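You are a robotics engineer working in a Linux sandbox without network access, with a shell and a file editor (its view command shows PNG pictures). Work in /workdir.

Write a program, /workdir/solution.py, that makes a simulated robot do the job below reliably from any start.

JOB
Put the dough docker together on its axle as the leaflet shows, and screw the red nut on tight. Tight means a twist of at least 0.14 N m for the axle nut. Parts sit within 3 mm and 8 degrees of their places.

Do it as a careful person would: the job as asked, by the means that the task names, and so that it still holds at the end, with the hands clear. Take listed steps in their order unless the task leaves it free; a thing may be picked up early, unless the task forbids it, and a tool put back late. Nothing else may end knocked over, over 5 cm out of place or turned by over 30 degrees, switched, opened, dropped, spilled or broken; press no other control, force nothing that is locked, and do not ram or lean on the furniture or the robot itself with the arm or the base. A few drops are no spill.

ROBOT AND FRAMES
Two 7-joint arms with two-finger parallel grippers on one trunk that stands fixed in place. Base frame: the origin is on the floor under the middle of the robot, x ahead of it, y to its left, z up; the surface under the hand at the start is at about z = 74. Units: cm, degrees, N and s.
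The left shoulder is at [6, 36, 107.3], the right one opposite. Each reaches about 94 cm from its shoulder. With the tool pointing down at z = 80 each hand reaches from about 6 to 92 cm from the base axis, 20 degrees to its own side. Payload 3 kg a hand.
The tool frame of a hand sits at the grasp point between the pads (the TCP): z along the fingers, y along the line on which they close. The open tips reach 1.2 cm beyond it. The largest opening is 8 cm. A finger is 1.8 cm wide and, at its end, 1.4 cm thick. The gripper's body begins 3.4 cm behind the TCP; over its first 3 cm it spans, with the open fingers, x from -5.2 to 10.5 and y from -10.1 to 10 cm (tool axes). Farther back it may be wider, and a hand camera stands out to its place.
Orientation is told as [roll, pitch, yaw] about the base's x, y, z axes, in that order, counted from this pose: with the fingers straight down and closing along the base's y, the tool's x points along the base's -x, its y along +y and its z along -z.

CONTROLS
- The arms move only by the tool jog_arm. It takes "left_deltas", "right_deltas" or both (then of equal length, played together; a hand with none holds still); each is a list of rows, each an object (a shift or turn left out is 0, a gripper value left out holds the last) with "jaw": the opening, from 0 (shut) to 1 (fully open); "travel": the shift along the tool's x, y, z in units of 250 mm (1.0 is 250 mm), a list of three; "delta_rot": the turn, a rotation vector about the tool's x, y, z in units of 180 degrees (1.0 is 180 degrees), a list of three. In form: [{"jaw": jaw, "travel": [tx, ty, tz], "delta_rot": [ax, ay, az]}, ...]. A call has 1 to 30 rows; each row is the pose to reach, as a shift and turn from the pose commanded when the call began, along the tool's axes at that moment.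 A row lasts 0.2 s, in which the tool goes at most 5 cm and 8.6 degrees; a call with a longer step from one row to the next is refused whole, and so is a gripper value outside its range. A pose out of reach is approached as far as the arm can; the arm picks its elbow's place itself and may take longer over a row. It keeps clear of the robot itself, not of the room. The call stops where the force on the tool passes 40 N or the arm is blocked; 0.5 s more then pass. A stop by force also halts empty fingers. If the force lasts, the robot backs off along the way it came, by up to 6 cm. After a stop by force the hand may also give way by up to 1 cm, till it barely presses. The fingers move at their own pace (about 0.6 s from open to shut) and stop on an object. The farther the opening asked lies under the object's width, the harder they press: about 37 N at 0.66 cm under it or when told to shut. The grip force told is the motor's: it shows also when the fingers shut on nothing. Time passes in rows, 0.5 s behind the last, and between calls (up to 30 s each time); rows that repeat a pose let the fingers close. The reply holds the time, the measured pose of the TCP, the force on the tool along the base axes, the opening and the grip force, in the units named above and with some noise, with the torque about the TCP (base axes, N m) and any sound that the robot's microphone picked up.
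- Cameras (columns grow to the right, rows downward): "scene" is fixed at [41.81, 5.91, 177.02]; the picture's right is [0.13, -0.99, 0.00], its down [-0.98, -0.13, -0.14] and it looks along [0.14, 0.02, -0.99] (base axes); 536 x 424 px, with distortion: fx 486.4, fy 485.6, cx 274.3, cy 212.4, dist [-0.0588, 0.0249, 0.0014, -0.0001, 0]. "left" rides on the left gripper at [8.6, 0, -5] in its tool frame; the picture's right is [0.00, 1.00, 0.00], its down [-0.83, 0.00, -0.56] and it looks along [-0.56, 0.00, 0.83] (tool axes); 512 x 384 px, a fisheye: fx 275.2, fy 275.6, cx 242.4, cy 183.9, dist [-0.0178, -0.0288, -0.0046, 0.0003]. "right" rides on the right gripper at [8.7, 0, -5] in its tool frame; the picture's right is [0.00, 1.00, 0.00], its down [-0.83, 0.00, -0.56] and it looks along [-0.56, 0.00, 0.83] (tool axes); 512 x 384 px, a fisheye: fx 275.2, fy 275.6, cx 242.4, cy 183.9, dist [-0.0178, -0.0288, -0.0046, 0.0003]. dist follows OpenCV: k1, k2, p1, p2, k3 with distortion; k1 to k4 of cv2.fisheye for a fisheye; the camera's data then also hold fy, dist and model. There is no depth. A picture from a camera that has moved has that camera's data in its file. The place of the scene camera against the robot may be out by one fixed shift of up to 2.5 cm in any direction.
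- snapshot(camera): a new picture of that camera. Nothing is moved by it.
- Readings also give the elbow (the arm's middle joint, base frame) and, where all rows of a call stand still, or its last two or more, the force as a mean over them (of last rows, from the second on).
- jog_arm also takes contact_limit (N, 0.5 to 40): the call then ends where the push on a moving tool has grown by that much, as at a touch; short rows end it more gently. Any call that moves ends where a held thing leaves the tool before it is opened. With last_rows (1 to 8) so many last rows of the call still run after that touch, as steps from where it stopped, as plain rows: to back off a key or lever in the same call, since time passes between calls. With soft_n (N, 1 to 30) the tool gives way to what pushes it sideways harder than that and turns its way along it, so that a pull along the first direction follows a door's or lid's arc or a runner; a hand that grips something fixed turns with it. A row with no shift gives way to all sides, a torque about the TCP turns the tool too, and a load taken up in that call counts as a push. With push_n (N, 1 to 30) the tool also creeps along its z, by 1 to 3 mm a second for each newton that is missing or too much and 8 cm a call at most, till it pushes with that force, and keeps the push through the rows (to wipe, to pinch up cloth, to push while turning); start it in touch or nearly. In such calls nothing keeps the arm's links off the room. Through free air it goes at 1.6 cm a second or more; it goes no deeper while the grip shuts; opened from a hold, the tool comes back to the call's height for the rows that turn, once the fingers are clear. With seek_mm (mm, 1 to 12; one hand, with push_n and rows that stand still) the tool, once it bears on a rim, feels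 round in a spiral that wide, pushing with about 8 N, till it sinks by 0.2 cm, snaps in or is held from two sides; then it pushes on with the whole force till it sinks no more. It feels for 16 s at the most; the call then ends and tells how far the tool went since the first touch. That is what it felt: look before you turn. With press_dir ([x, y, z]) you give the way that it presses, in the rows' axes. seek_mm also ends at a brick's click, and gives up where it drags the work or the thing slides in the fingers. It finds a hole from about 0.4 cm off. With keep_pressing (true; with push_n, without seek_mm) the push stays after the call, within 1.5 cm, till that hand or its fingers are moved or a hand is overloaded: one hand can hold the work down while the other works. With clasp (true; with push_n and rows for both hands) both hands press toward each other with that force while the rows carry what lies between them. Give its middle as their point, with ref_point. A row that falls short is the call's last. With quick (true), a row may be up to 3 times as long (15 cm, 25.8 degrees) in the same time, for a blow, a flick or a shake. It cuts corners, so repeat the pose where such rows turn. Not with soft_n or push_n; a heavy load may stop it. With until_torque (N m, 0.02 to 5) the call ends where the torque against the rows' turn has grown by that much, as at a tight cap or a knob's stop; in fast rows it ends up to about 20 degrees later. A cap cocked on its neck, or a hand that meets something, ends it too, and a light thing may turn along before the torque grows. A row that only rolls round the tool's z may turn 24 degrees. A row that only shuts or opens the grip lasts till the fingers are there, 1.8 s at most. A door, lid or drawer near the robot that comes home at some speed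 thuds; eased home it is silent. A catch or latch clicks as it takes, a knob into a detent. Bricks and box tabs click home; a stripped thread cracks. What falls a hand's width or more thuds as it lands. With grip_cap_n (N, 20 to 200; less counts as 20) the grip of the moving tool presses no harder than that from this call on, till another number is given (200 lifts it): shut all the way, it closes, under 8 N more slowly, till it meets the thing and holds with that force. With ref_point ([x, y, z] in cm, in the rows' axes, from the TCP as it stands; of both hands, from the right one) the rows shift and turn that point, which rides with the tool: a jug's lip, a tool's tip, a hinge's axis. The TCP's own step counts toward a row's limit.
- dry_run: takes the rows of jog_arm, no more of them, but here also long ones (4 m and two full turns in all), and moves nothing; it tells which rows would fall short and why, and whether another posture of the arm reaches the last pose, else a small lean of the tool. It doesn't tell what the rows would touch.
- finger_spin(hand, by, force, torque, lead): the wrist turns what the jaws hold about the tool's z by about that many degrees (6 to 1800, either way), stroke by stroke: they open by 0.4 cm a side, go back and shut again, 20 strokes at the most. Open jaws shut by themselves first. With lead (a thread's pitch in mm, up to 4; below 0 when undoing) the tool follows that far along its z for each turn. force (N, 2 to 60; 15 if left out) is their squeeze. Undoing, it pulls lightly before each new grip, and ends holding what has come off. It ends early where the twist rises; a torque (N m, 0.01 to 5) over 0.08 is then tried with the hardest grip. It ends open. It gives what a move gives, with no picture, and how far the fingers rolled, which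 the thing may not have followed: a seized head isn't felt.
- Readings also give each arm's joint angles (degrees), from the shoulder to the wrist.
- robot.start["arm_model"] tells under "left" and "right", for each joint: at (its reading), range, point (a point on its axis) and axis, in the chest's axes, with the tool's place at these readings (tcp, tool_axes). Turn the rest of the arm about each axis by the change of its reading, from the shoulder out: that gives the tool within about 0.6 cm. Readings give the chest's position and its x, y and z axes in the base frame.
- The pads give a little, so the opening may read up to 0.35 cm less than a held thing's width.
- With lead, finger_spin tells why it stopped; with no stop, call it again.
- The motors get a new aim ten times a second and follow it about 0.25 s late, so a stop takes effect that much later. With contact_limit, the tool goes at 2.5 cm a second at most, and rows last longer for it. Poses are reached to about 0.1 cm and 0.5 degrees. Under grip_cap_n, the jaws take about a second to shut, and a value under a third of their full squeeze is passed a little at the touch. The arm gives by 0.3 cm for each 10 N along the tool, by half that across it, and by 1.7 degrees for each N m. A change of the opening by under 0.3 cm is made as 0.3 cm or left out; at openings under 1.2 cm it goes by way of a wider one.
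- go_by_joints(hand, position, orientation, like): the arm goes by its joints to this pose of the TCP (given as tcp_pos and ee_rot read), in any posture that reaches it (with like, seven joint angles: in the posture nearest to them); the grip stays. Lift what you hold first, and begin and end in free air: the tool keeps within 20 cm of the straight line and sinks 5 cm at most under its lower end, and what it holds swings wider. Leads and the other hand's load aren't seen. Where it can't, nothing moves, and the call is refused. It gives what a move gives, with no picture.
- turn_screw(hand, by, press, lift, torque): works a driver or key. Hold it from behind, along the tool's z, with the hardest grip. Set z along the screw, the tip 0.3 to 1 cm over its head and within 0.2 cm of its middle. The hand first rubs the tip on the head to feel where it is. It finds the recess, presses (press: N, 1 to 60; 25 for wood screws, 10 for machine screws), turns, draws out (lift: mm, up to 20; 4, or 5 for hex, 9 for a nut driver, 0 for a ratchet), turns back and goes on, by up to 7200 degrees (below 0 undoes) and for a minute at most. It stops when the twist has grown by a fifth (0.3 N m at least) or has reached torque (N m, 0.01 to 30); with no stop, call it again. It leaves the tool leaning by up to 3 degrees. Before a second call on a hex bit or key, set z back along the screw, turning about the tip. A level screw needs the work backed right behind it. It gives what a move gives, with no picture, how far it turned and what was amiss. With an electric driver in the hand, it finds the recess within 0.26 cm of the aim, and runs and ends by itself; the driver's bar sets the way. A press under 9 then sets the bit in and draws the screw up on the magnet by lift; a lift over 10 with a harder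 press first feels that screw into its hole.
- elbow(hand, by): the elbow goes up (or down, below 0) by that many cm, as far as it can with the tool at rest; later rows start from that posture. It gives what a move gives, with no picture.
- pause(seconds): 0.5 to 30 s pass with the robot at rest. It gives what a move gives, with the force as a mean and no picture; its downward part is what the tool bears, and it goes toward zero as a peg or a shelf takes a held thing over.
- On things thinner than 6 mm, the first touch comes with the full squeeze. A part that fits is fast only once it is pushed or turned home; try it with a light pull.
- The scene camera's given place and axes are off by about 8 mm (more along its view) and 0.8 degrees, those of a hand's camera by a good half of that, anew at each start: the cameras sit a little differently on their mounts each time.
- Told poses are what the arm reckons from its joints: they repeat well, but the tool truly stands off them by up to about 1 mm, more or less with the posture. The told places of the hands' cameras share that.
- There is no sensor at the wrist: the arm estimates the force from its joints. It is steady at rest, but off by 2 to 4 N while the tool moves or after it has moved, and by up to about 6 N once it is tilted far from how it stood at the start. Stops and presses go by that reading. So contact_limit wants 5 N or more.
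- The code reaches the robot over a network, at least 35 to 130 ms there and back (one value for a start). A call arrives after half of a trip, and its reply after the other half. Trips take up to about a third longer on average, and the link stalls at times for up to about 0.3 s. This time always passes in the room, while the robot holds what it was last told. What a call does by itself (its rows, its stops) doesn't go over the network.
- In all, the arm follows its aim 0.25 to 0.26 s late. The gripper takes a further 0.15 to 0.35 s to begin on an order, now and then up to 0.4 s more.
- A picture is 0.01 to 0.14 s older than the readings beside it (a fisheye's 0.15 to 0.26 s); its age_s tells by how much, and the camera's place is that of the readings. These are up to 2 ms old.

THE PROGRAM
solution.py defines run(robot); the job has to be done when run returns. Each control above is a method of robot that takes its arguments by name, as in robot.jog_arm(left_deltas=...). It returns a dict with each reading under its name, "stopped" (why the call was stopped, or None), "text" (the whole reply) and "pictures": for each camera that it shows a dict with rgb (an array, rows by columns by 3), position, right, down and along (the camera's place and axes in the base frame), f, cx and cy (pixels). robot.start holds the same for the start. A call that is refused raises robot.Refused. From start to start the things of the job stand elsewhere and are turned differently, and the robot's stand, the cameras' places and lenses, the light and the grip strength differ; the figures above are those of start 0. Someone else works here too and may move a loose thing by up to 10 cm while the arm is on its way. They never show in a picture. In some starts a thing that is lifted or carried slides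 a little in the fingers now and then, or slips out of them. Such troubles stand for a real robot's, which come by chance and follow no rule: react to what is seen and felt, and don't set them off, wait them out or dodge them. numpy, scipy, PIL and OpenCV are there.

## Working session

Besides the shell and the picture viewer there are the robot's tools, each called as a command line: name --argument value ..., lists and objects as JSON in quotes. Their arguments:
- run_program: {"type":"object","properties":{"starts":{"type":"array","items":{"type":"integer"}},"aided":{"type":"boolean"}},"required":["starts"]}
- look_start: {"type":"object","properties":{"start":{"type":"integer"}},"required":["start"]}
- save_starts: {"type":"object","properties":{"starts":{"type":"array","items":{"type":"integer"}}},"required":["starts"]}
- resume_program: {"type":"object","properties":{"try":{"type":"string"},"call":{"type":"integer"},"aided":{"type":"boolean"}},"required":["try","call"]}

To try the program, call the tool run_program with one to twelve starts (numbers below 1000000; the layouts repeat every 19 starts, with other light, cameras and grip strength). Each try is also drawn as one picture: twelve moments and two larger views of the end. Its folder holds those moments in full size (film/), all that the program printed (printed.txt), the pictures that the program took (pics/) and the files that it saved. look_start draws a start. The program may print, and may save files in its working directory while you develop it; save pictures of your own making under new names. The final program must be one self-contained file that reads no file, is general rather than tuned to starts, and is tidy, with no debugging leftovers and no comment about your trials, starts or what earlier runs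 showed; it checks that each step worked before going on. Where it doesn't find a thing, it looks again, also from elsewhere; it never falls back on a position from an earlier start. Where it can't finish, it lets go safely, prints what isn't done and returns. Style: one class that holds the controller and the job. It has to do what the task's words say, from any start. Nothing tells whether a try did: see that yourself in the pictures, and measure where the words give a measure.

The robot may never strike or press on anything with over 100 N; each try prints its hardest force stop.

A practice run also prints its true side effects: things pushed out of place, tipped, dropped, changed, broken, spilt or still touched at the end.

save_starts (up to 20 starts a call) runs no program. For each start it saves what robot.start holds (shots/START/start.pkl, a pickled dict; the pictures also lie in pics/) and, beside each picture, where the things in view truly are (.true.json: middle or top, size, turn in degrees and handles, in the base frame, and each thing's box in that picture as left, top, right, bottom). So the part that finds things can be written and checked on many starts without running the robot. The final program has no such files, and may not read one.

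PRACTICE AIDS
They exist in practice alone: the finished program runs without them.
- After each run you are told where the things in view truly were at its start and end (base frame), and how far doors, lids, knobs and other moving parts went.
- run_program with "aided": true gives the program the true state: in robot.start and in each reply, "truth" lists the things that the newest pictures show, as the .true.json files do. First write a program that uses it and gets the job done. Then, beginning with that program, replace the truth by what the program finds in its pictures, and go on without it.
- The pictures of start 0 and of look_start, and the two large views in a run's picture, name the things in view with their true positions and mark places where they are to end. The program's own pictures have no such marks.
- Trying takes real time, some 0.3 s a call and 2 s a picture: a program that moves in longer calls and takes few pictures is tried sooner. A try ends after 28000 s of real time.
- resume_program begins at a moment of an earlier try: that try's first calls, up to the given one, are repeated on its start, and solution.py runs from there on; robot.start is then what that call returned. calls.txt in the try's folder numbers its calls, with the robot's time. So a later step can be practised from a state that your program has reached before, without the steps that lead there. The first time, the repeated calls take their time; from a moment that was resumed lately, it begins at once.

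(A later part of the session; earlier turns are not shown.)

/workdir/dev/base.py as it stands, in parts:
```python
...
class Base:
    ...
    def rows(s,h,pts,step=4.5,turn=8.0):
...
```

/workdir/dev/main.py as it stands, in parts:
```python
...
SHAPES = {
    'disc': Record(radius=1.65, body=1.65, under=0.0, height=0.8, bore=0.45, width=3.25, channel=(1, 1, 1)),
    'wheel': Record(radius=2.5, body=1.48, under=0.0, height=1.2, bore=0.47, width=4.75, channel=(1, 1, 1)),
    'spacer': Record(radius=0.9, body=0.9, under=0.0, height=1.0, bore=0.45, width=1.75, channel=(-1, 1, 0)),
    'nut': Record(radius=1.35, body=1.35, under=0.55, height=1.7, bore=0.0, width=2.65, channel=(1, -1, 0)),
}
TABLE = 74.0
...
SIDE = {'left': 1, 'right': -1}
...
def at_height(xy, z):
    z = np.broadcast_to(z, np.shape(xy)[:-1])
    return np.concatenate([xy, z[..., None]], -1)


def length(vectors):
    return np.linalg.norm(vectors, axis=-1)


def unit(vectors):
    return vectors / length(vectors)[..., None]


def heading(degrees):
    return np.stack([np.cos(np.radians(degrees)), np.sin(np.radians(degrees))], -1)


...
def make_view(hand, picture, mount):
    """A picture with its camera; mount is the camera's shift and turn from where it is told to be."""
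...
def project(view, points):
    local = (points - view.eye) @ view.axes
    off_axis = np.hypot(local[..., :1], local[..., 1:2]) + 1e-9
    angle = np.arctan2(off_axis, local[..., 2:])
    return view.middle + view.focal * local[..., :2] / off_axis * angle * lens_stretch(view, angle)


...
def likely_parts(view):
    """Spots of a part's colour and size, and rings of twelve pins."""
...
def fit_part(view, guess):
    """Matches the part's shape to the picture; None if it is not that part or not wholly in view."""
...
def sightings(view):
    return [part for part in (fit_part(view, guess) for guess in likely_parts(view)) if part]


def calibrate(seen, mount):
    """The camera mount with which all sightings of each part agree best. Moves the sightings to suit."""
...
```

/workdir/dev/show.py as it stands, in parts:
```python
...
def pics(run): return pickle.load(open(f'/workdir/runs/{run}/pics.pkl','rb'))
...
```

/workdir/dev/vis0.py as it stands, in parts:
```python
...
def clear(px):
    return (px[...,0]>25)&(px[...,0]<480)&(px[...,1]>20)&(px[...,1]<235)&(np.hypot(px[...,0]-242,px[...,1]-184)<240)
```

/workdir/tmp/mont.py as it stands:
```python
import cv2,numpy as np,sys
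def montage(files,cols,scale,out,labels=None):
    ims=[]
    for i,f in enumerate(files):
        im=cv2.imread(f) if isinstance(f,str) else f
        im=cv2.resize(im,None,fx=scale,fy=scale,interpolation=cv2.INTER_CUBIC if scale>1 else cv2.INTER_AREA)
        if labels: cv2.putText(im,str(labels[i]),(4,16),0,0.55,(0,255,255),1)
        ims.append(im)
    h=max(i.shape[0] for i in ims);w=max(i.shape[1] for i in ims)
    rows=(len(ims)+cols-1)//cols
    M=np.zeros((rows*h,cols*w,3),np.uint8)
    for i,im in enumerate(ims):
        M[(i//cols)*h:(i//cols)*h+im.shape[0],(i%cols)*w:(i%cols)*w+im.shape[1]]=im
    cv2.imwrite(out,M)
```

View /workdir/tmp/a.png

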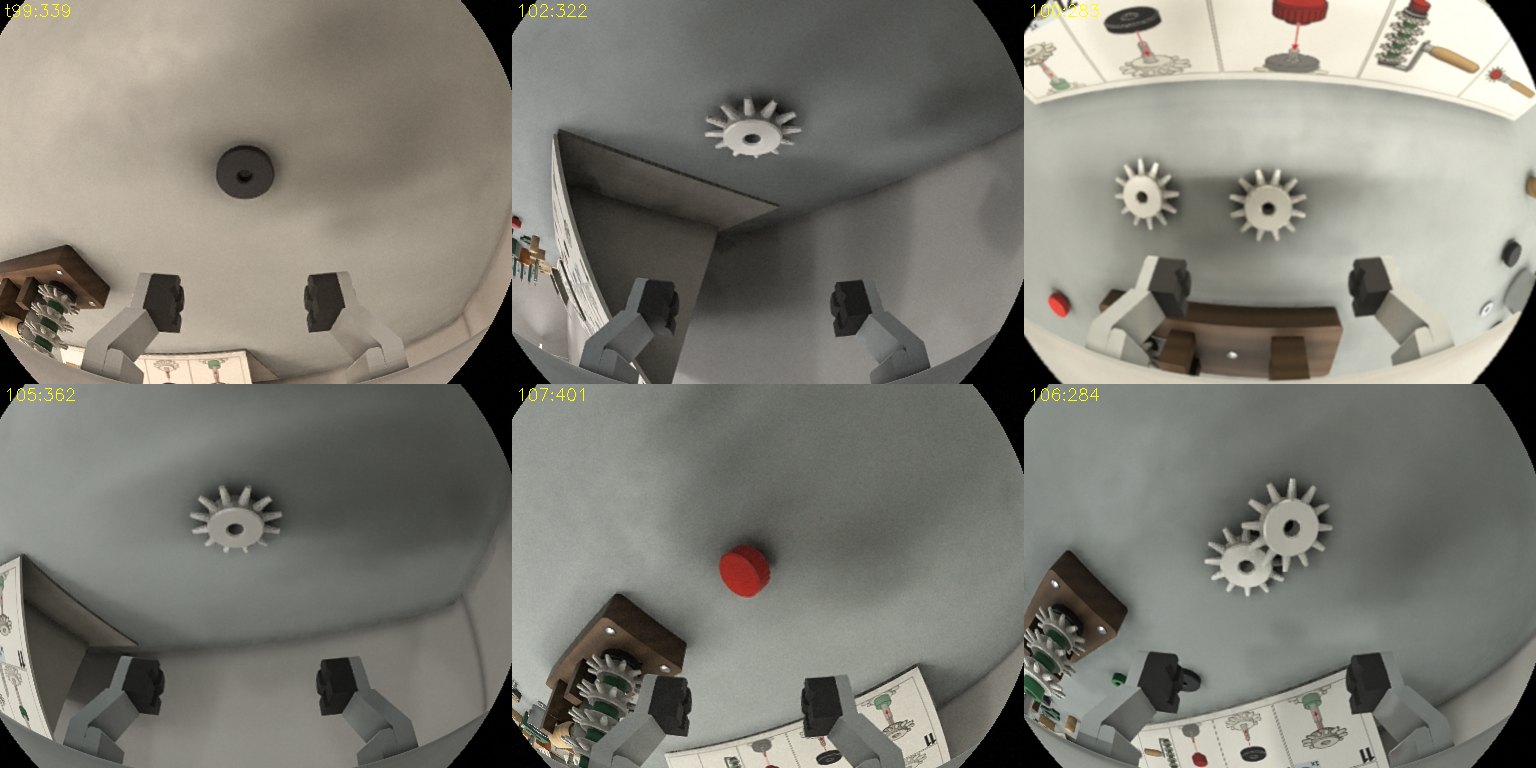

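```bash
cd /workdir/dev; export OMP_NUM_THREADS=1 OPENBLAS_NUM_THREADS=1; cat > ds.py <<'EOF'
"""dataset of aided runs: views with mounts and truth"""
import pickle,glob,os,sys
from main import *
import main
KIND={'pin wheel':'wheel','end disc':'disc','wheel spacer':'spacer','axle nut':'nut'}
def load(d):
    P=pickle.load(open(d+'/pics.pkl','rb'))
    if not os.path.exists(d+'/mount.pkl'):
        M={}
        for h in SIDE:
            V=[make_view(h,p[2],np.zeros(6)) for p in P[:16] if p[1]==h]
            M[h]=calibrate([s for v in V for s in sightings(v)],np.zeros(6))
        pickle.dump(M,open(d+'/mount.pkl','wb'))
    M=pickle.load(open(d+'/mount.pkl','rb')); out=[]; seen=set()
    for n,h,pic,T,_,_ in P:
        key=(h,*np.round(pic['position']),*np.round(pic['along'],1),len(T))
        if key in seen: continue
        seen.add(key); v=make_view(h,pic,M[h]); v.n=n; v.run=d[-12:]
        v.truth=[Record(kind=KIND[t['name']],centre=np.array(t['centre']),tilt=t['tilt'],yaw=t['yaw']) for t in T if t['name'] in KIND]; out.append(v)
    return out
EOF
cat > t15.py <<'EOF'
from ds import *
from multiprocessing import Pool
import scipy.optimize as so
last={}
def spy(*a,**k):
    r=so.least_squares(*a,**k); last['r']=r; return r
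main.least_squares=spy
def job(d):
    cv2.setNumThreads(1); rows=[]
    for v in load(d):
        if v.eye[2]>93: continue
        L=likely_parts(v)
        for t in v.truth:
            if t.centre[2]>75 or t.tilt%180>3: continue
            px=project(v,t.centre)
            if length(px-[242,170])>70: continue
            g=[g for g in L if g.kind==t.kind and length(g.foot[:2]-t.centre[:2])<1]
            last.clear(); f=fit_part(v,g[0] if g else Record(kind=t.kind,foot=np.r_[t.centre[:2],TABLE],spin=np.radians(t.yaw)))
            if 'r' not in last: continue
            r=last['r']; foot=(g[0].foot[:2] if g else t.centre[:2])+r.x[:2]
            u=unit(t.centre[:2]-v.eye[:2]); e=foot-t.centre[:2]
            rows.append((v.run,v.n,t.kind,bool(g),r.fun.std(),r.x[3],e@u,e@[-u[1],u[0]],np.degrees(np.arctan2(length(t.centre[:2]-v.eye[:2]),v.eye[2]-75)),bool(f)))
    return rows
if __name__=='__main__':
    R=sum(Pool(2).map(job,sorted(glob.glob('../runs/019_*'))),[])
    for k in SHAPES:
        a=np.array([r[3:] for r in R if r[2]==k],float); print(k,len(a),'proposed %.2f accepted %.2f'%(a[:,0].mean(),a[:,-1].mean()),'misfit',np.percentile(a[:,1],[5,50,95]).round(2),'scale',np.percentile(a[:,2],[5,50,95]).round(2),'along',a[:,3].mean().round(2),a[:,3].std().round(2),'across',a[:,4].mean().round(2),a[:,4].std().round(2))
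    s=set()
    for r in R:
        if not(r[3] and r[-1]) and (r[0],r[2]) not in s: s.add((r[0],r[2])); print(r[:4],np.round(r[4:-1],2))
EOF
time python t15.py
```

```text
disc 31 proposed 1.00 accepted 0.74 misfit [0.21 0.3  0.45] scale [-0.    0.06  0.09] along -0.09 0.14 across 0.03 0.07
wheel 72 proposed 1.00 accepted 0.92 misfit [0.24 0.28 0.39] scale [-0.01  0.    0.04] along 0.05 0.07 across 0.01 0.06
spacer 56 proposed 1.00 accepted 1.00 misfit [0.11 0.14 0.2 ] scale [0.03 0.04 0.05] along 0.0 0.06 across 0.03 0.05
nut 11 proposed 1.00 accepted 1.00 misfit [0.09 0.11 0.12] scale [-0.01 -0.    0.01] along -0.04 0.05 across 0.02 0.04
('019_start100', 283, 'wheel', True) [ 0.4   0.03  0.11 -0.02 19.63]
('019_start102', 100, 'disc', True) [ 0.47  0.09 -0.21 -0.05 34.16]
('019_start102', 322, 'wheel', True) [ 4.500e-01  4.000e-02  9.000e-02 -3.000e-02  5.383e+01]
('019_start105', 102, 'disc', True) [ 0.47  0.08 -0.19  0.16 33.68]
('019_start105', 362, 'wheel', True) [3.900e-01 4.000e-02 1.100e-01 3.000e-02 4.539e+01]
('019_start106', 284, 'wheel', True) [ 6.800e-01 -1.000e-02  2.000e-01 -0.000e+00  3.351e+01]
('019_start110', 307, 'wheel', True) [3.900e-01 1.000e-02 6.000e-02 0.000e+00 4.213e+01]
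('019_start110', 369, 'disc', True) [ 0.39  0.09 -0.27  0.12 32.04]
('/019_start96', 100, 'disc', True) [ 0.43  0.08 -0.13 -0.06 31.99]
('/019_start99', 339, 'disc', True) [ 0.43  0.08 -0.15  0.09 33.03]
real	1m12.493s
user	2m13.990s
sys	0m4.922s
```

```bash
cd /workdir/dev; export OMP_NUM_THREADS=1 OPENBLAS_NUM_THREADS=1; cat > t16.py <<'EOF'
from ds import *
import sys; sys.path.insert(0,'../tmp')
from mont import montage
ims=[]
for run,n,kind in [(99,339,'disc'),(102,100,'disc'),(105,102,'disc'),(110,369,'disc'),(100,283,'wheel'),(102,322,'wheel')]:
    v=[v for v in load(f'../runs/019_start{run}') if v.n==n][0]
    t=min([t for t in v.truth if t.kind==kind],key=lambda t:length(project(v,t.centre)-[242,170]))
    c=project(v,t.centre).round().astype(int); r=45 if kind=='disc' else 60
    im=np.float32(v.rgb[c[1]-r:c[1]+r,c[0]-r:c[0]+r]); im=np.uint8(255*(im/im.max())**.6)[...,::-1]
    s=480/(2*r); im=cv2.resize(im,(480,480),interpolation=cv2.INTER_CUBIC); sh=SHAPES[kind]
    for rad,z in[(sh.body,sh.height),(sh.body,0),(sh.bore,sh.height)]:
        for p in project(v,at_height(t.centre[:2]+rad*heading(np.arange(0,360,15)),TABLE+z)): cv2.circle(im,tuple(((p-c+r+.5)*s).astype(int).tolist()),1,(0,255,255) if z else (255,0,255),-1)
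    ims.append(im)
montage(ims,3,1,'../tmp/a.png')
EOF
python t16.py
```

```text
(no output)
```

View /workdir/tmp/a.png

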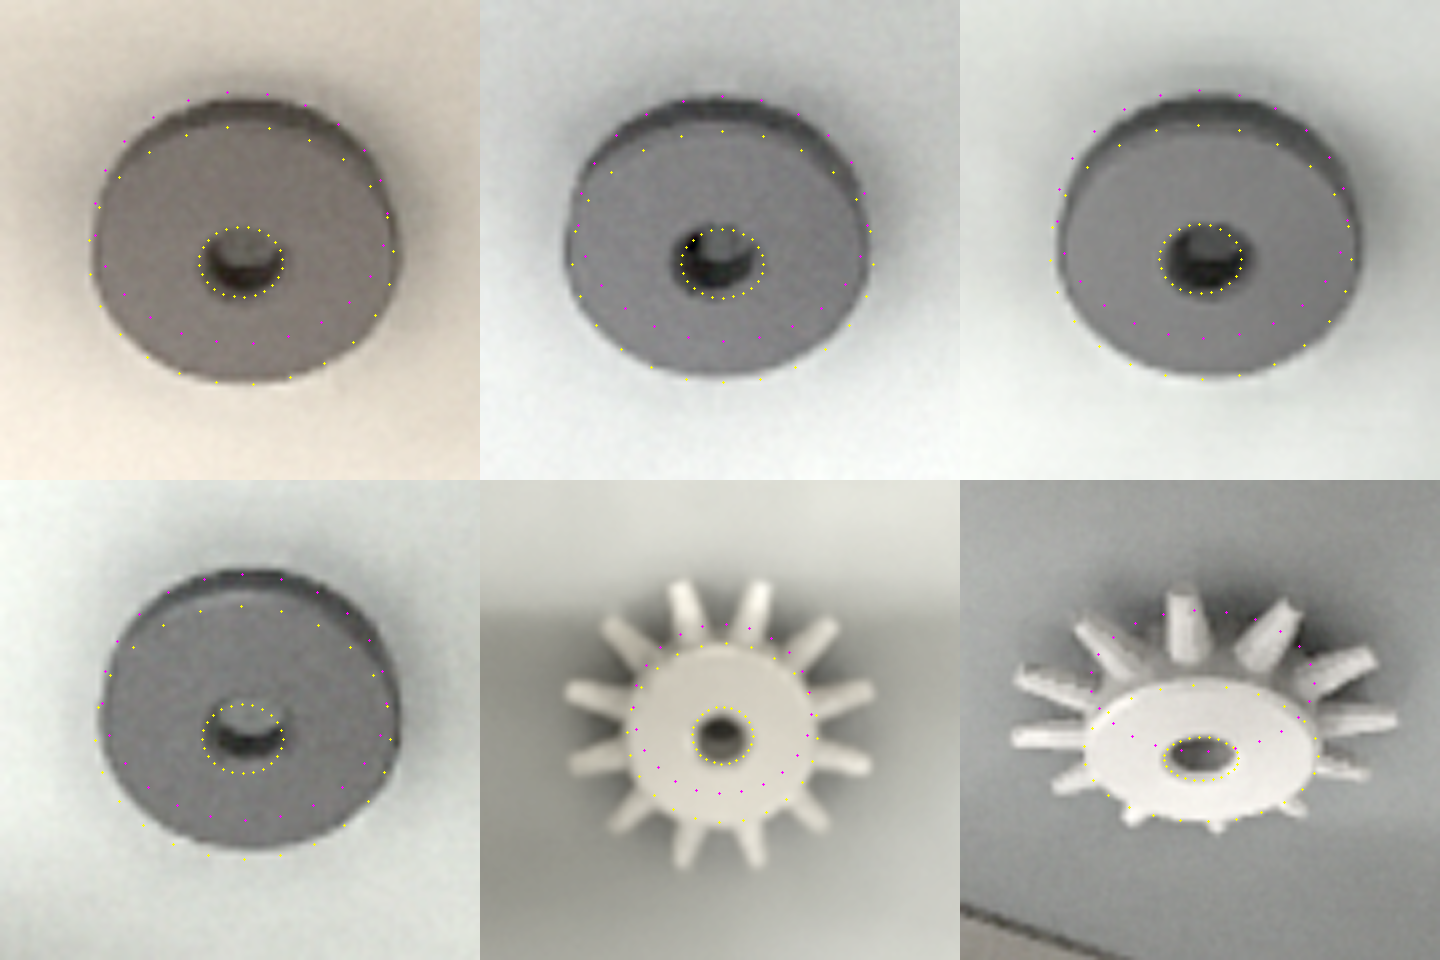

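```bash
cd /workdir && wc -l dev/main.py dev/debug.py && sed -n 1,420p dev/main.py
```

```text
  801 dev/main.py
  107 dev/debug.py
  908 total
"""Assembles the dough docker on its axle and screws the red nut on tight.

Lengths are in cm and in the base frame. A hand pose is (x, y, z, yaw, tilt): the tilt turns the
hand about the line on which its fingers close, camera side up.
"""
from types import SimpleNamespace as Record

import cv2
import numpy as np
from scipy import ndimage
from scipy.optimize import least_squares
from scipy.spatial.transform import Rotation

# The job
ORDER = ['disc'] + ['wheel', 'spacer'] * 4 + ['wheel', 'disc', 'nut']
SHAPES = {
    'disc': Record(radius=1.65, body=1.65, under=0.0, height=0.8, bore=0.45, width=3.25, channel=(1, 1, 1)),
    'wheel': Record(radius=2.5, body=1.48, under=0.0, height=1.2, bore=0.47, width=4.75, channel=(1, 1, 1)),
    'spacer': Record(radius=0.9, body=0.9, under=0.0, height=1.0, bore=0.45, width=1.75, channel=(-1, 1, 0)),
    'nut': Record(radius=1.35, body=1.35, under=0.55, height=1.7, bore=0.0, width=2.65, channel=(1, -1, 0)),
}
TABLE = 74.0
AXLE_FOOT, THREAD_FOOT, AXLE_TIP = TABLE + 2.55, TABLE + 14.1, TABLE + 15.4
AXLE_RADIUS = 0.39
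THREAD_PITCH_MM = 1.0
TIGHT_TORQUE = 0.22
# Blocks of the stand and frame: from and to (along the handle, from the axle), half width, height.
STAND_BLOCKS = [(-3.5, 16.6, 3.5, 2.2), (3.3, 5.2, 2.5, 6.2), (3.5, 16.1, 1.3, 9.6), (11.4, 13.9, 2.75, 9.3)]
LEAFLET_WIDTH, LEAFLET_DEPTH, LEAFLET_HEIGHT = 42.0, 19.3, 26.5
WALL_BEHIND, WALL_BESIDE = 40.0, 49.5

# The robot
SIDE = {'left': 1, 'right': -1}
UPPER_ARM, FOREARM, WRIST_OFFSET, WRIST_TO_TCP = 32.66, 39.27, 8.8, 20.7
PALM_DEPTH, TIP_LENGTH, TIP_HALF_WIDTH = 3.4, 1.2, 0.9
CAMERA_IN_TOOL = np.array([8.6, 0, -5])
FINGER_ROW = 245
# Poses for the left hand; the right hand takes their mirror images.
PARK = (38, 36, 105, 0, 0)
SURVEY = [(52, 22, 102, 0, 18), (68, 14, 102, 0, 12), (74, 24, 102, 0, -5), (68, 26, 102, -80, 15)]

# The map of the table
CELL = 0.2
CORNER = np.array([20.0, -65.0])
GRID = np.stack(np.mgrid[:475, :650], -1) * CELL + CORNER


def at_height(xy, z):
    z = np.broadcast_to(z, np.shape(xy)[:-1])
    return np.concatenate([xy, z[..., None]], -1)


def length(vectors):
    return np.linalg.norm(vectors, axis=-1)


def unit(vectors):
    return vectors / length(vectors)[..., None]


def heading(degrees):
    return np.stack([np.cos(np.radians(degrees)), np.sin(np.radians(degrees))], -1)


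def lattice(*axes):
    return np.stack(np.meshgrid(*axes, indexing='ij'), -1).reshape(-1, len(axes)).astype(float)


# ---------------------------------------------------------------- hand cameras

def make_view(hand, picture, mount):
    """A picture with its camera; mount is the camera's shift and turn from where it is told to be."""
    axes = np.column_stack([picture['right'], picture['down'], picture['along']])
    told = Record(hand=hand, rgb=picture['rgb'], lens=picture['dist'], told_eye=np.array(picture['position']),
                  told_axes=axes, focal=np.array([picture['f'], picture['fy']]),
                  middle=np.array([picture['cx'], picture['cy']]),
                  white=np.median(picture['rgb'][10:FINGER_ROW:8, 100:400:8], (0, 1)) + 1)
    return remount(told, mount)


def remount(view, mount):
    view.eye = view.told_eye + view.told_axes @ mount[:3]
    view.axes = view.told_axes @ Rotation.from_rotvec(mount[3:]).as_matrix()
    return view


def lens_stretch(view, angle):
    return np.polyval([*view.lens[::-1], 1], np.minimum(angle, 1.2) ** 2)


def project(view, points):
    local = (points - view.eye) @ view.axes
    off_axis = np.hypot(local[..., :1], local[..., 1:2]) + 1e-9
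    angle = np.arctan2(off_axis, local[..., 2:])
    return view.middle + view.focal * local[..., :2] / off_axis * angle * lens_stretch(view, angle)


def rays(view, pixels):
    flat = (pixels - view.middle) / view.focal
    angle = radius = np.hypot(flat[..., :1], flat[..., 1:]) + 1e-9
    for _ in range(6):
        angle = radius / lens_stretch(view, angle)
    return np.concatenate([flat / radius * np.sin(angle), np.cos(angle)], -1) @ view.axes.T


def in_frame(view, pixels, margin=1):
    return ((pixels > margin).all(-1) & (pixels[..., 1] < FINGER_ROW - margin)
            & (length(pixels - view.middle) < 245 - margin))


def tint_at(view, pixels):
    """Log colour at a 2D array of pixels, relative to the table's usual colour."""
    colour = cv2.remap(np.float32(view.rgb), np.float32(pixels), None, cv2.INTER_LINEAR)
    return np.log((colour + 8) / np.float32(view.white + 8))


def from_above(view, z):
    """The picture redrawn on GRID as if all things lay at height z, and where it is valid."""
    pixels = project(view, at_height(GRID, z))
    return tint_at(view, pixels), in_frame(view, pixels) & (length(GRID - view.eye[:2]) < 1.6 * (view.eye[2] - z))


# ---------------------------------------------------------------- finding the parts

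def ring_mean(image, inner, outer, weight=np.ones_like):
    x, y = np.mgrid[-16:17, -16:17] * CELL
    ring = np.clip(np.minimum(np.hypot(x, y) - inner, outer - np.hypot(x, y)) / CELL + .5, 0, 1)
    return cv2.filter2D(image, -1, np.float32(ring * weight(np.arctan2(y, x)) / ring.sum()))


def colour_cues(tint):
    """How much each colour looks like a spacer, the nut or an end disc, from 0 to 1."""
    redness = tint @ np.float32([1, -2, 1])
    darkness = -tint.mean(-1) - 1.5 * abs(tint[..., 0] - tint[..., 2]) - abs(redness)
    return {'spacer': np.clip(-redness / .5, 0, 1), 'nut': np.clip(redness / .6, 0, 1),
            'disc': np.clip(darkness / .35, 0, 1)}


def likely_parts(view):
    """Spots of a part's colour and size, and rings of twelve pins."""
    tint, valid = from_above(view, TABLE + .7)
    nearest = ndimage.distance_transform_edt(~valid[::2, ::2], return_distances=False, return_indices=True)
    table = cv2.medianBlur(np.uint8(np.clip(tint[::2, ::2][tuple(nearest)] * 80 + 160.5, 0, 255)), 35)
    tint = (tint - (cv2.resize(np.float32(table), valid.shape[::-1]) - 160) / 80) * valid[..., None]
    scores = {}
    for kind, cue in colour_cues(tint).items():
        shape = SHAPES[kind]
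        scores[kind] = ring_mean(cue, shape.bore - .1, shape.body) - ring_mean(cue, shape.body + .4, shape.body + 1)
    light = tint.mean(-1)
    pins = (ring_mean(light, 1.7, 2.4, lambda angle: np.cos(12 * angle))
            + 1j * ring_mean(light, 1.7, 2.4, lambda angle: np.sin(12 * angle)))
    variance = ring_mean(light ** 2, 1.7, 2.4) - ring_mean(light, 1.7, 2.4) ** 2
    scores['wheel'] = 1.8 * abs(pins) / np.sqrt(abs(variance) + .001)
    return [Record(kind=kind, foot=at_height(GRID[i, j], TABLE), spin=np.angle(pins[i, j]) / 12)
            for kind, score in scores.items()
            for i, j in np.argwhere(valid & (score > .55) & (score == ndimage.maximum_filter(score, 11)))]


def part_layers(shape, origin, slope, blur, spin, scale):
    """Soft masks of a part's surfaces for rays that pass origin + slope * height (x + iy, from its foot)."""
    def inside(depth):
        return .5 + .5 * np.tanh(depth / blur)

    top, bottom = origin + slope * (shape.height - .04), origin + slope * (shape.under + .04)
    share = (top.conj() * (top - bottom)).real / (abs(top - bottom) ** 2 + 1e-9)
    face = inside(shape.body * scale - abs(top))
    whole = inside(shape.body * scale - abs(top + (bottom - top) * np.clip(share, 0, 1)))
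    ground = 1 - whole
    layers = [face, whole - face, ground, ground * origin.real, ground * origin.imag]
    if sum(shape.channel):
        shadow = np.exp(-np.maximum(abs(origin) - shape.body, 0) / .6)
        layers.append(ground * shadow)
    if shape.bore:
        mouth = inside(shape.bore - abs(top))
        layers += [mouth, mouth * inside(shape.bore - abs(bottom))]
    if shape.radius > shape.body:
        level = origin + slope * shape.height / 2
        off_pin = abs(level) * abs((np.angle(level) - spin + np.pi / 12) % (np.pi / 6) - np.pi / 12)
        crown = inside(shape.radius - abs(level)) * inside(abs(level) - shape.body) * (1 - face)
        layers += [crown, crown * inside(.24 - .12 * (abs(level) - shape.body) - off_pin)]
    return np.column_stack(layers)


def fit_part(view, guess):
    """Matches the part's shape to the picture; None if it is not that part or not wholly in view."""
    shape = SHAPES[guess.kind]
    middle = guess.foot + [0, 0, shape.height / 2]
    pixel_size = length(middle - view.eye) / view.focal[0]
    span = int(1.3 * (shape.radius + .7) / pixel_size)
    steps = np.arange(-span, span + 1, 1 + span // 45)
    pixels = lattice(steps, steps) + project(view, middle).round()
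    ray = rays(view, pixels)
    slope = (ray[:, 0] + 1j * ray[:, 1]) / ray[:, 2]
    origin = complex(*(view.eye - guess.foot)[:2]) + slope * (guess.foot[2] - view.eye[2])
    passes = np.minimum(abs(origin + slope * shape.under), abs(origin + slope * shape.height))
    near = passes < shape.radius + .2 + 2 * pixel_size
    used = near & in_frame(view, pixels)
    if used.sum() < max(.9 * near.sum(), 30):
        return None
    seen = view.rgb[tuple(pixels[used, ::-1].astype(int).T)] @ (shape.channel / view.white)

    def errors(x):
        layers = part_layers(shape, origin[used] - complex(*x[:2]), slope[used], 1.4 * pixel_size,
                             guess.spin + x[2], 1 + x[3])
        shades = np.linalg.solve(layers.T @ layers + 1e-3 * np.eye(layers.shape[1]), layers.T @ seen)
        return np.r_[(layers @ shades - seen) / (seen.std() + 1e-6), x[2:]]

    best = least_squares(errors, np.zeros(4), method='lm', xtol=1e-2, ftol=1e-3, max_nfev=60)
    if best.fun.std() > .38 or not -.07 < best.x[3] < .15:
        return None
    foot = guess.foot + [*best.x[:2], 0]
    return Record(kind=guess.kind, foot=foot, spin=guess.spin + best.x[2], view=view,
                  pixel=project(view, foot + [0, 0, .7 * shape.height]))


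def sightings(view):
    return [part for part in (fit_part(view, guess) for guess in likely_parts(view)) if part]


def calibrate(seen, mount):
    """The camera mount with which all sightings of each part agree best. Moves the sightings to suit."""
    seen = sorted(seen, key=lambda part: length(part.foot - part.view.eye))
    for gate in (1.8, .5):
        groups = []
        for part in seen:
            same = [group for group in groups
                    if group[0].kind == part.kind and length(group[0].foot - part.foot) < gate]
            if same:
                same[0].append(part)
            else:
                groups.append([part])
        groups = [group for group in groups if len(group) > 1]
        if len(groups) < 3:
            break

        def errors(x):
            for view in {id(part.view): part.view for part in seen}.values():
                remount(view, x[:6])
            misses = [project(part.view, at_height(xy, TABLE + .7 * SHAPES[part.kind].height)) - part.pixel
                      for xy, group in zip(x[6:].reshape(-1, 2), groups) for part in group]
            return np.r_[np.ravel(misses), x[:3] / 2, x[3:6] / .04]

        first = np.r_[mount, np.ravel([group[0].foot[:2] for group in groups])]
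        mount = least_squares(errors, first, loss='soft_l1', f_scale=.3, x_scale='jac', ftol=1e-4).x[:6]
        for part in seen:
            ray, eye = rays(remount(part.view, mount), part.pixel), part.view.eye
            part.foot[:2] = (eye + ray * (TABLE + .7 * SHAPES[part.kind].height - eye[2]) / ray[2])[:2]
    return mount


# ---------------------------------------------------------------- finding the fixed things

def agreed_map(views, z, cue):
    """A map of cue(tint) at height z that most of the views bear out."""
    layers = []
    for view in views:
        tint, valid = from_above(view, z)
        layers.append(np.where(ndimage.binary_erosion(valid, iterations=4), cue(tint), np.inf))
    layers = np.sort(layers, 0)
    count = np.isfinite(layers).sum(0)
    return np.float32(np.where(count > 1, np.take_along_axis(layers, count[None] // 3, 0)[0], 0))


def best_box(image, size, margin, angles):
    """Score, middle and turn of the box (its size along y and x when unturned) that stands out most."""
    inner = np.round(np.array(size) / CELL / 2).astype(int) * 2 + 1
    outer = inner + 2 * round(margin / CELL)
    found = []
    for angle in angles:
        turn = cv2.getRotationMatrix2D((image.shape[1] / 2, image.shape[0] / 2), -float(angle), 1)
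        turned = cv2.warpAffine(image, turn, image.shape[::-1])
        inside, all_round = (cv2.boxFilter(turned, -1, box.tolist(), normalize=False) for box in (inner, outer))
        _, score, _, place = cv2.minMaxLoc(2 * inside - all_round)
        found.append((score / inner.prod(), (cv2.invertAffineTransform(turn) @ [*place, 1])[::-1] * CELL + CORNER, angle))
    return max(found, key=lambda box: box[0])


def find_stand(views):
    """The axle's rough place and the way the handle points, from the wooden base and handle."""
    def wood(tint):
        return np.clip((tint[..., 0] - tint[..., 2]) / .2, 0, 1)

    start, end, half_width, height = STAND_BLOCKS[0]
    base, size = agreed_map(views, TABLE + height, wood), (end - start, 2 * half_width)
    angle = best_box(base, size, 2, range(0, 180, 4))[2]
    score, middle, angle = best_box(base, size, 2, range(angle - 3, angle + 4))
    if score < .5:
        return None
    handle = agreed_map(views, TABLE + 8.5, lambda tint: wood(tint) * np.clip(1 + tint[..., 0] / .3, 0, 1))
    way = max((heading(angle + 90), heading(angle - 90)),
              key=lambda way: handle[length(GRID - middle - 5 * way) < 4].sum())
    return middle - way * (start + end) / 2, way


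def find_leaflet(views, axle):
    """The leaflet as a sloping solid, from the straight foot of its bright face behind the stand."""
    def brightens(tint):
        return np.clip((np.roll(tint, -3, 0) - np.roll(tint, 1, 0)).mean(-1) / .2, 0, 1)

    behind = (abs(GRID - axle - [22, 0]) < [13, 45]).all(-1)
    edges = agreed_map(views, TABLE + .5, brightens) * behind
    score, middle, angle = best_box(edges, (LEAFLET_WIDTH, .6), .4, range(-20, 21))
    if score < .2:
        return []
    return [solid(middle + heading(angle) * LEAFLET_DEPTH / 2, TABLE + LEAFLET_HEIGHT / 2 + .5, way=heading(angle),
                  half=(LEAFLET_DEPTH / 2, LEAFLET_WIDTH / 2 + .5), rise=LEAFLET_HEIGHT / LEAFLET_DEPTH)]


def find_clutter(views):
    """Map cells with an outline of anything that stands on the table."""
    def contrast(tint):
        return length(cv2.morphologyEx(tint, cv2.MORPH_GRADIENT, np.ones((4, 4))))

    return ndimage.binary_opening(agreed_map(views, TABLE + .8, contrast) > .4)


def find_axle(views, axle):
    """The place where the shaft's two side edges show best in all views."""
    offsets, heights = np.arange(-200, 201) / 100, np.linspace(THREAD_FOOT - 6, THREAD_FOOT - .3, 40)
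    shifts = lattice(offsets[80:-80], offsets[80:-80])
    for _ in range(2):
        score = 0
        for view in views:
            across = unit(axle - view.eye[:2])[::-1] * [-1, 1]
            strip = at_height(np.broadcast_to(axle + offsets[:, None] * across, (40, 401, 2)), heights[:, None])
            change = ndimage.gaussian_filter(tint_at(view, project(view, strip)), (1.5, 4, 0), order=(0, 1, 0))
            edge = np.sqrt(length(change)).mean(0)
            score += sum(np.interp(shifts @ across + side * AXLE_RADIUS, offsets, edge) for side in (-1, 1))
        axle = axle + shifts[score.argmax()]
    return axle


# ---------------------------------------------------------------- room for the hand

def solid(middle, top, radius=0.0, half=(0, 0), way=(1, 0), rise=0.0):
    """An upright rounded box that stands on the table; its top may rise along its way."""
    return Record(middle=np.array(middle[:2]), top=top, radius=radius, half=half, way=np.array(way), rise=rise)


def distance_to(solids, points):
    nearest = np.full(points.shape[:-1], np.inf)
    for box in solids:
        offset = points[..., :2] - box.middle
        along, across = offset @ box.way, offset @ [-box.way[1], box.way[0]]
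        within = np.clip(along, -box.half[0], box.half[0])
        beside = np.hypot(along - within, np.maximum(abs(across) - box.half[1], 0)) - box.radius
        above = (points[..., 2] - box.top - box.rise * within) / np.hypot(1, box.rise)
        nearest = np.minimum(nearest, np.hypot(np.maximum(beside, 0), np.maximum(above, 0)))
    return nearest


def tool_axes(yaw, tilt, roll=0.0):
    angles = np.stack(np.broadcast_arrays(roll, tilt, yaw), -1)
    return Rotation.from_euler('xyz', angles, degrees=True).as_matrix() * [-1, 1, -1]


def hand_outline(opening):
    """Points on the fingers, palm, cable plug, camera and flange, in the tool frame."""
    fingers = np.r_[lattice([-.9, 0, .9], opening / 2 + np.array([0, .7, 1.4]), [TIP_LENGTH, 0]),
                    lattice([-1.1, 1.1], opening / 2 + np.array([0, 1.3, 2.6]), [-1.8])]
    across = np.linspace(-10.4, 10.4, 22)
    camera = [(x, y, z) for x, z in [(3, -8), (4.5, -8), (6, -7.4), (7.5, -6), (9, -5), (10.3, -5.6), (11.2, -8)]
              for y in (-1.6, -.5, .5, 1.6)]
    flange = [at_height(radius * heading(np.arange(0, 360, 12)), z) for radius, z in [(4, -10.3), (5.3, -11.6), (5.3, -14)]]
    return np.concatenate([fingers, fingers * [1, -1, 1], lattice(np.linspace(-2, 2, 5), across, [-PALM_DEPTH]),
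                           lattice([-2.6, 2.6], across, [-8]), lattice([-3, -4.2, -5.4], [-1.2, 0, 1.2], [-4.5, -7]),
                           camera, *flange])


def arm_posture(shoulder, poses):
    """Spare reach, wrist bend, wrist roll and the middles of the wrist's housings for an elbow-up arm."""
    side, down = np.sign(shoulder[1]), tool_axes(poses[:, 3], poses[:, 4])[..., 2]
    head = poses[:, :3] - WRIST_TO_TCP * down
    back = shoulder - head
    wrist = head + WRIST_OFFSET * unit(back - down * (back * down).sum(-1, keepdims=True))
    span, out = length(wrist - shoulder), unit((wrist - shoulder) * [1, 1, 0])
    at_wrist = np.arccos(np.clip((FOREARM ** 2 + span ** 2 - UPPER_ARM ** 2) / (2 * FOREARM * span), -1, 1))
    pitch = np.arcsin((shoulder[2] - wrist[:, 2]) / span) + at_wrist
    bend = np.degrees(np.arctan2(-down[:, 2], (down * out).sum(-1)) - pitch)
    roll = side * (poses[:, 3] - np.degrees(np.arctan2(out[:, 1], out[:, 0])))
    inward = side * np.cross(out, [0, 0, 1])
    forearm = wrist + 10 * (np.sin(pitch)[:, None] * [0, 0, 1] - np.cos(pitch)[:, None] * out)
    housings = np.stack([head, wrist, wrist + 7 * inward, forearm + 6 * inward, forearm], 1)
    return UPPER_ARM + FOREARM - span, bend, roll, housings


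def mirrored(hand, pose):
    return np.array(pose, float) * [1, SIDE[hand], 1, SIDE[hand], 1]


def grip_height(kind, tilt):
    """Height of the TCP over a part's foot with which the fingertips just clear what it stands on."""
    tilt = np.radians(tilt)
    return .15 + .65 * SHAPES[kind].under + TIP_LENGTH * np.cos(tilt) + TIP_HALF_WIDTH * abs(np.sin(tilt))


def open_width(kind):
    return SHAPES[kind].width + 1.5


class DockerAssembly:
    """Moves the arms, keeps a map of the table and does the job."""

    def __init__(self, robot):
        self.robot = robot
        self.reading = robot.start
        self.pose, self.axes = {}, {}
        for hand in SIDE:
            self.take_pose_from_reading(hand)
        self.shoulder = {hand: np.add(robot.start['chest position'], robot.start['arm_model'][hand]['point'][0])
                         for hand in SIDE}
        self.mount = {hand: np.zeros(6) for hand in SIDE}
        self.axle = {}
        self.parts, self.fixed = [], []
        self.clutter = np.zeros(GRID.shape[:2], bool)
        self.stack = None
        self.done = 0

    # ------------------------------------------------------------ moving
```

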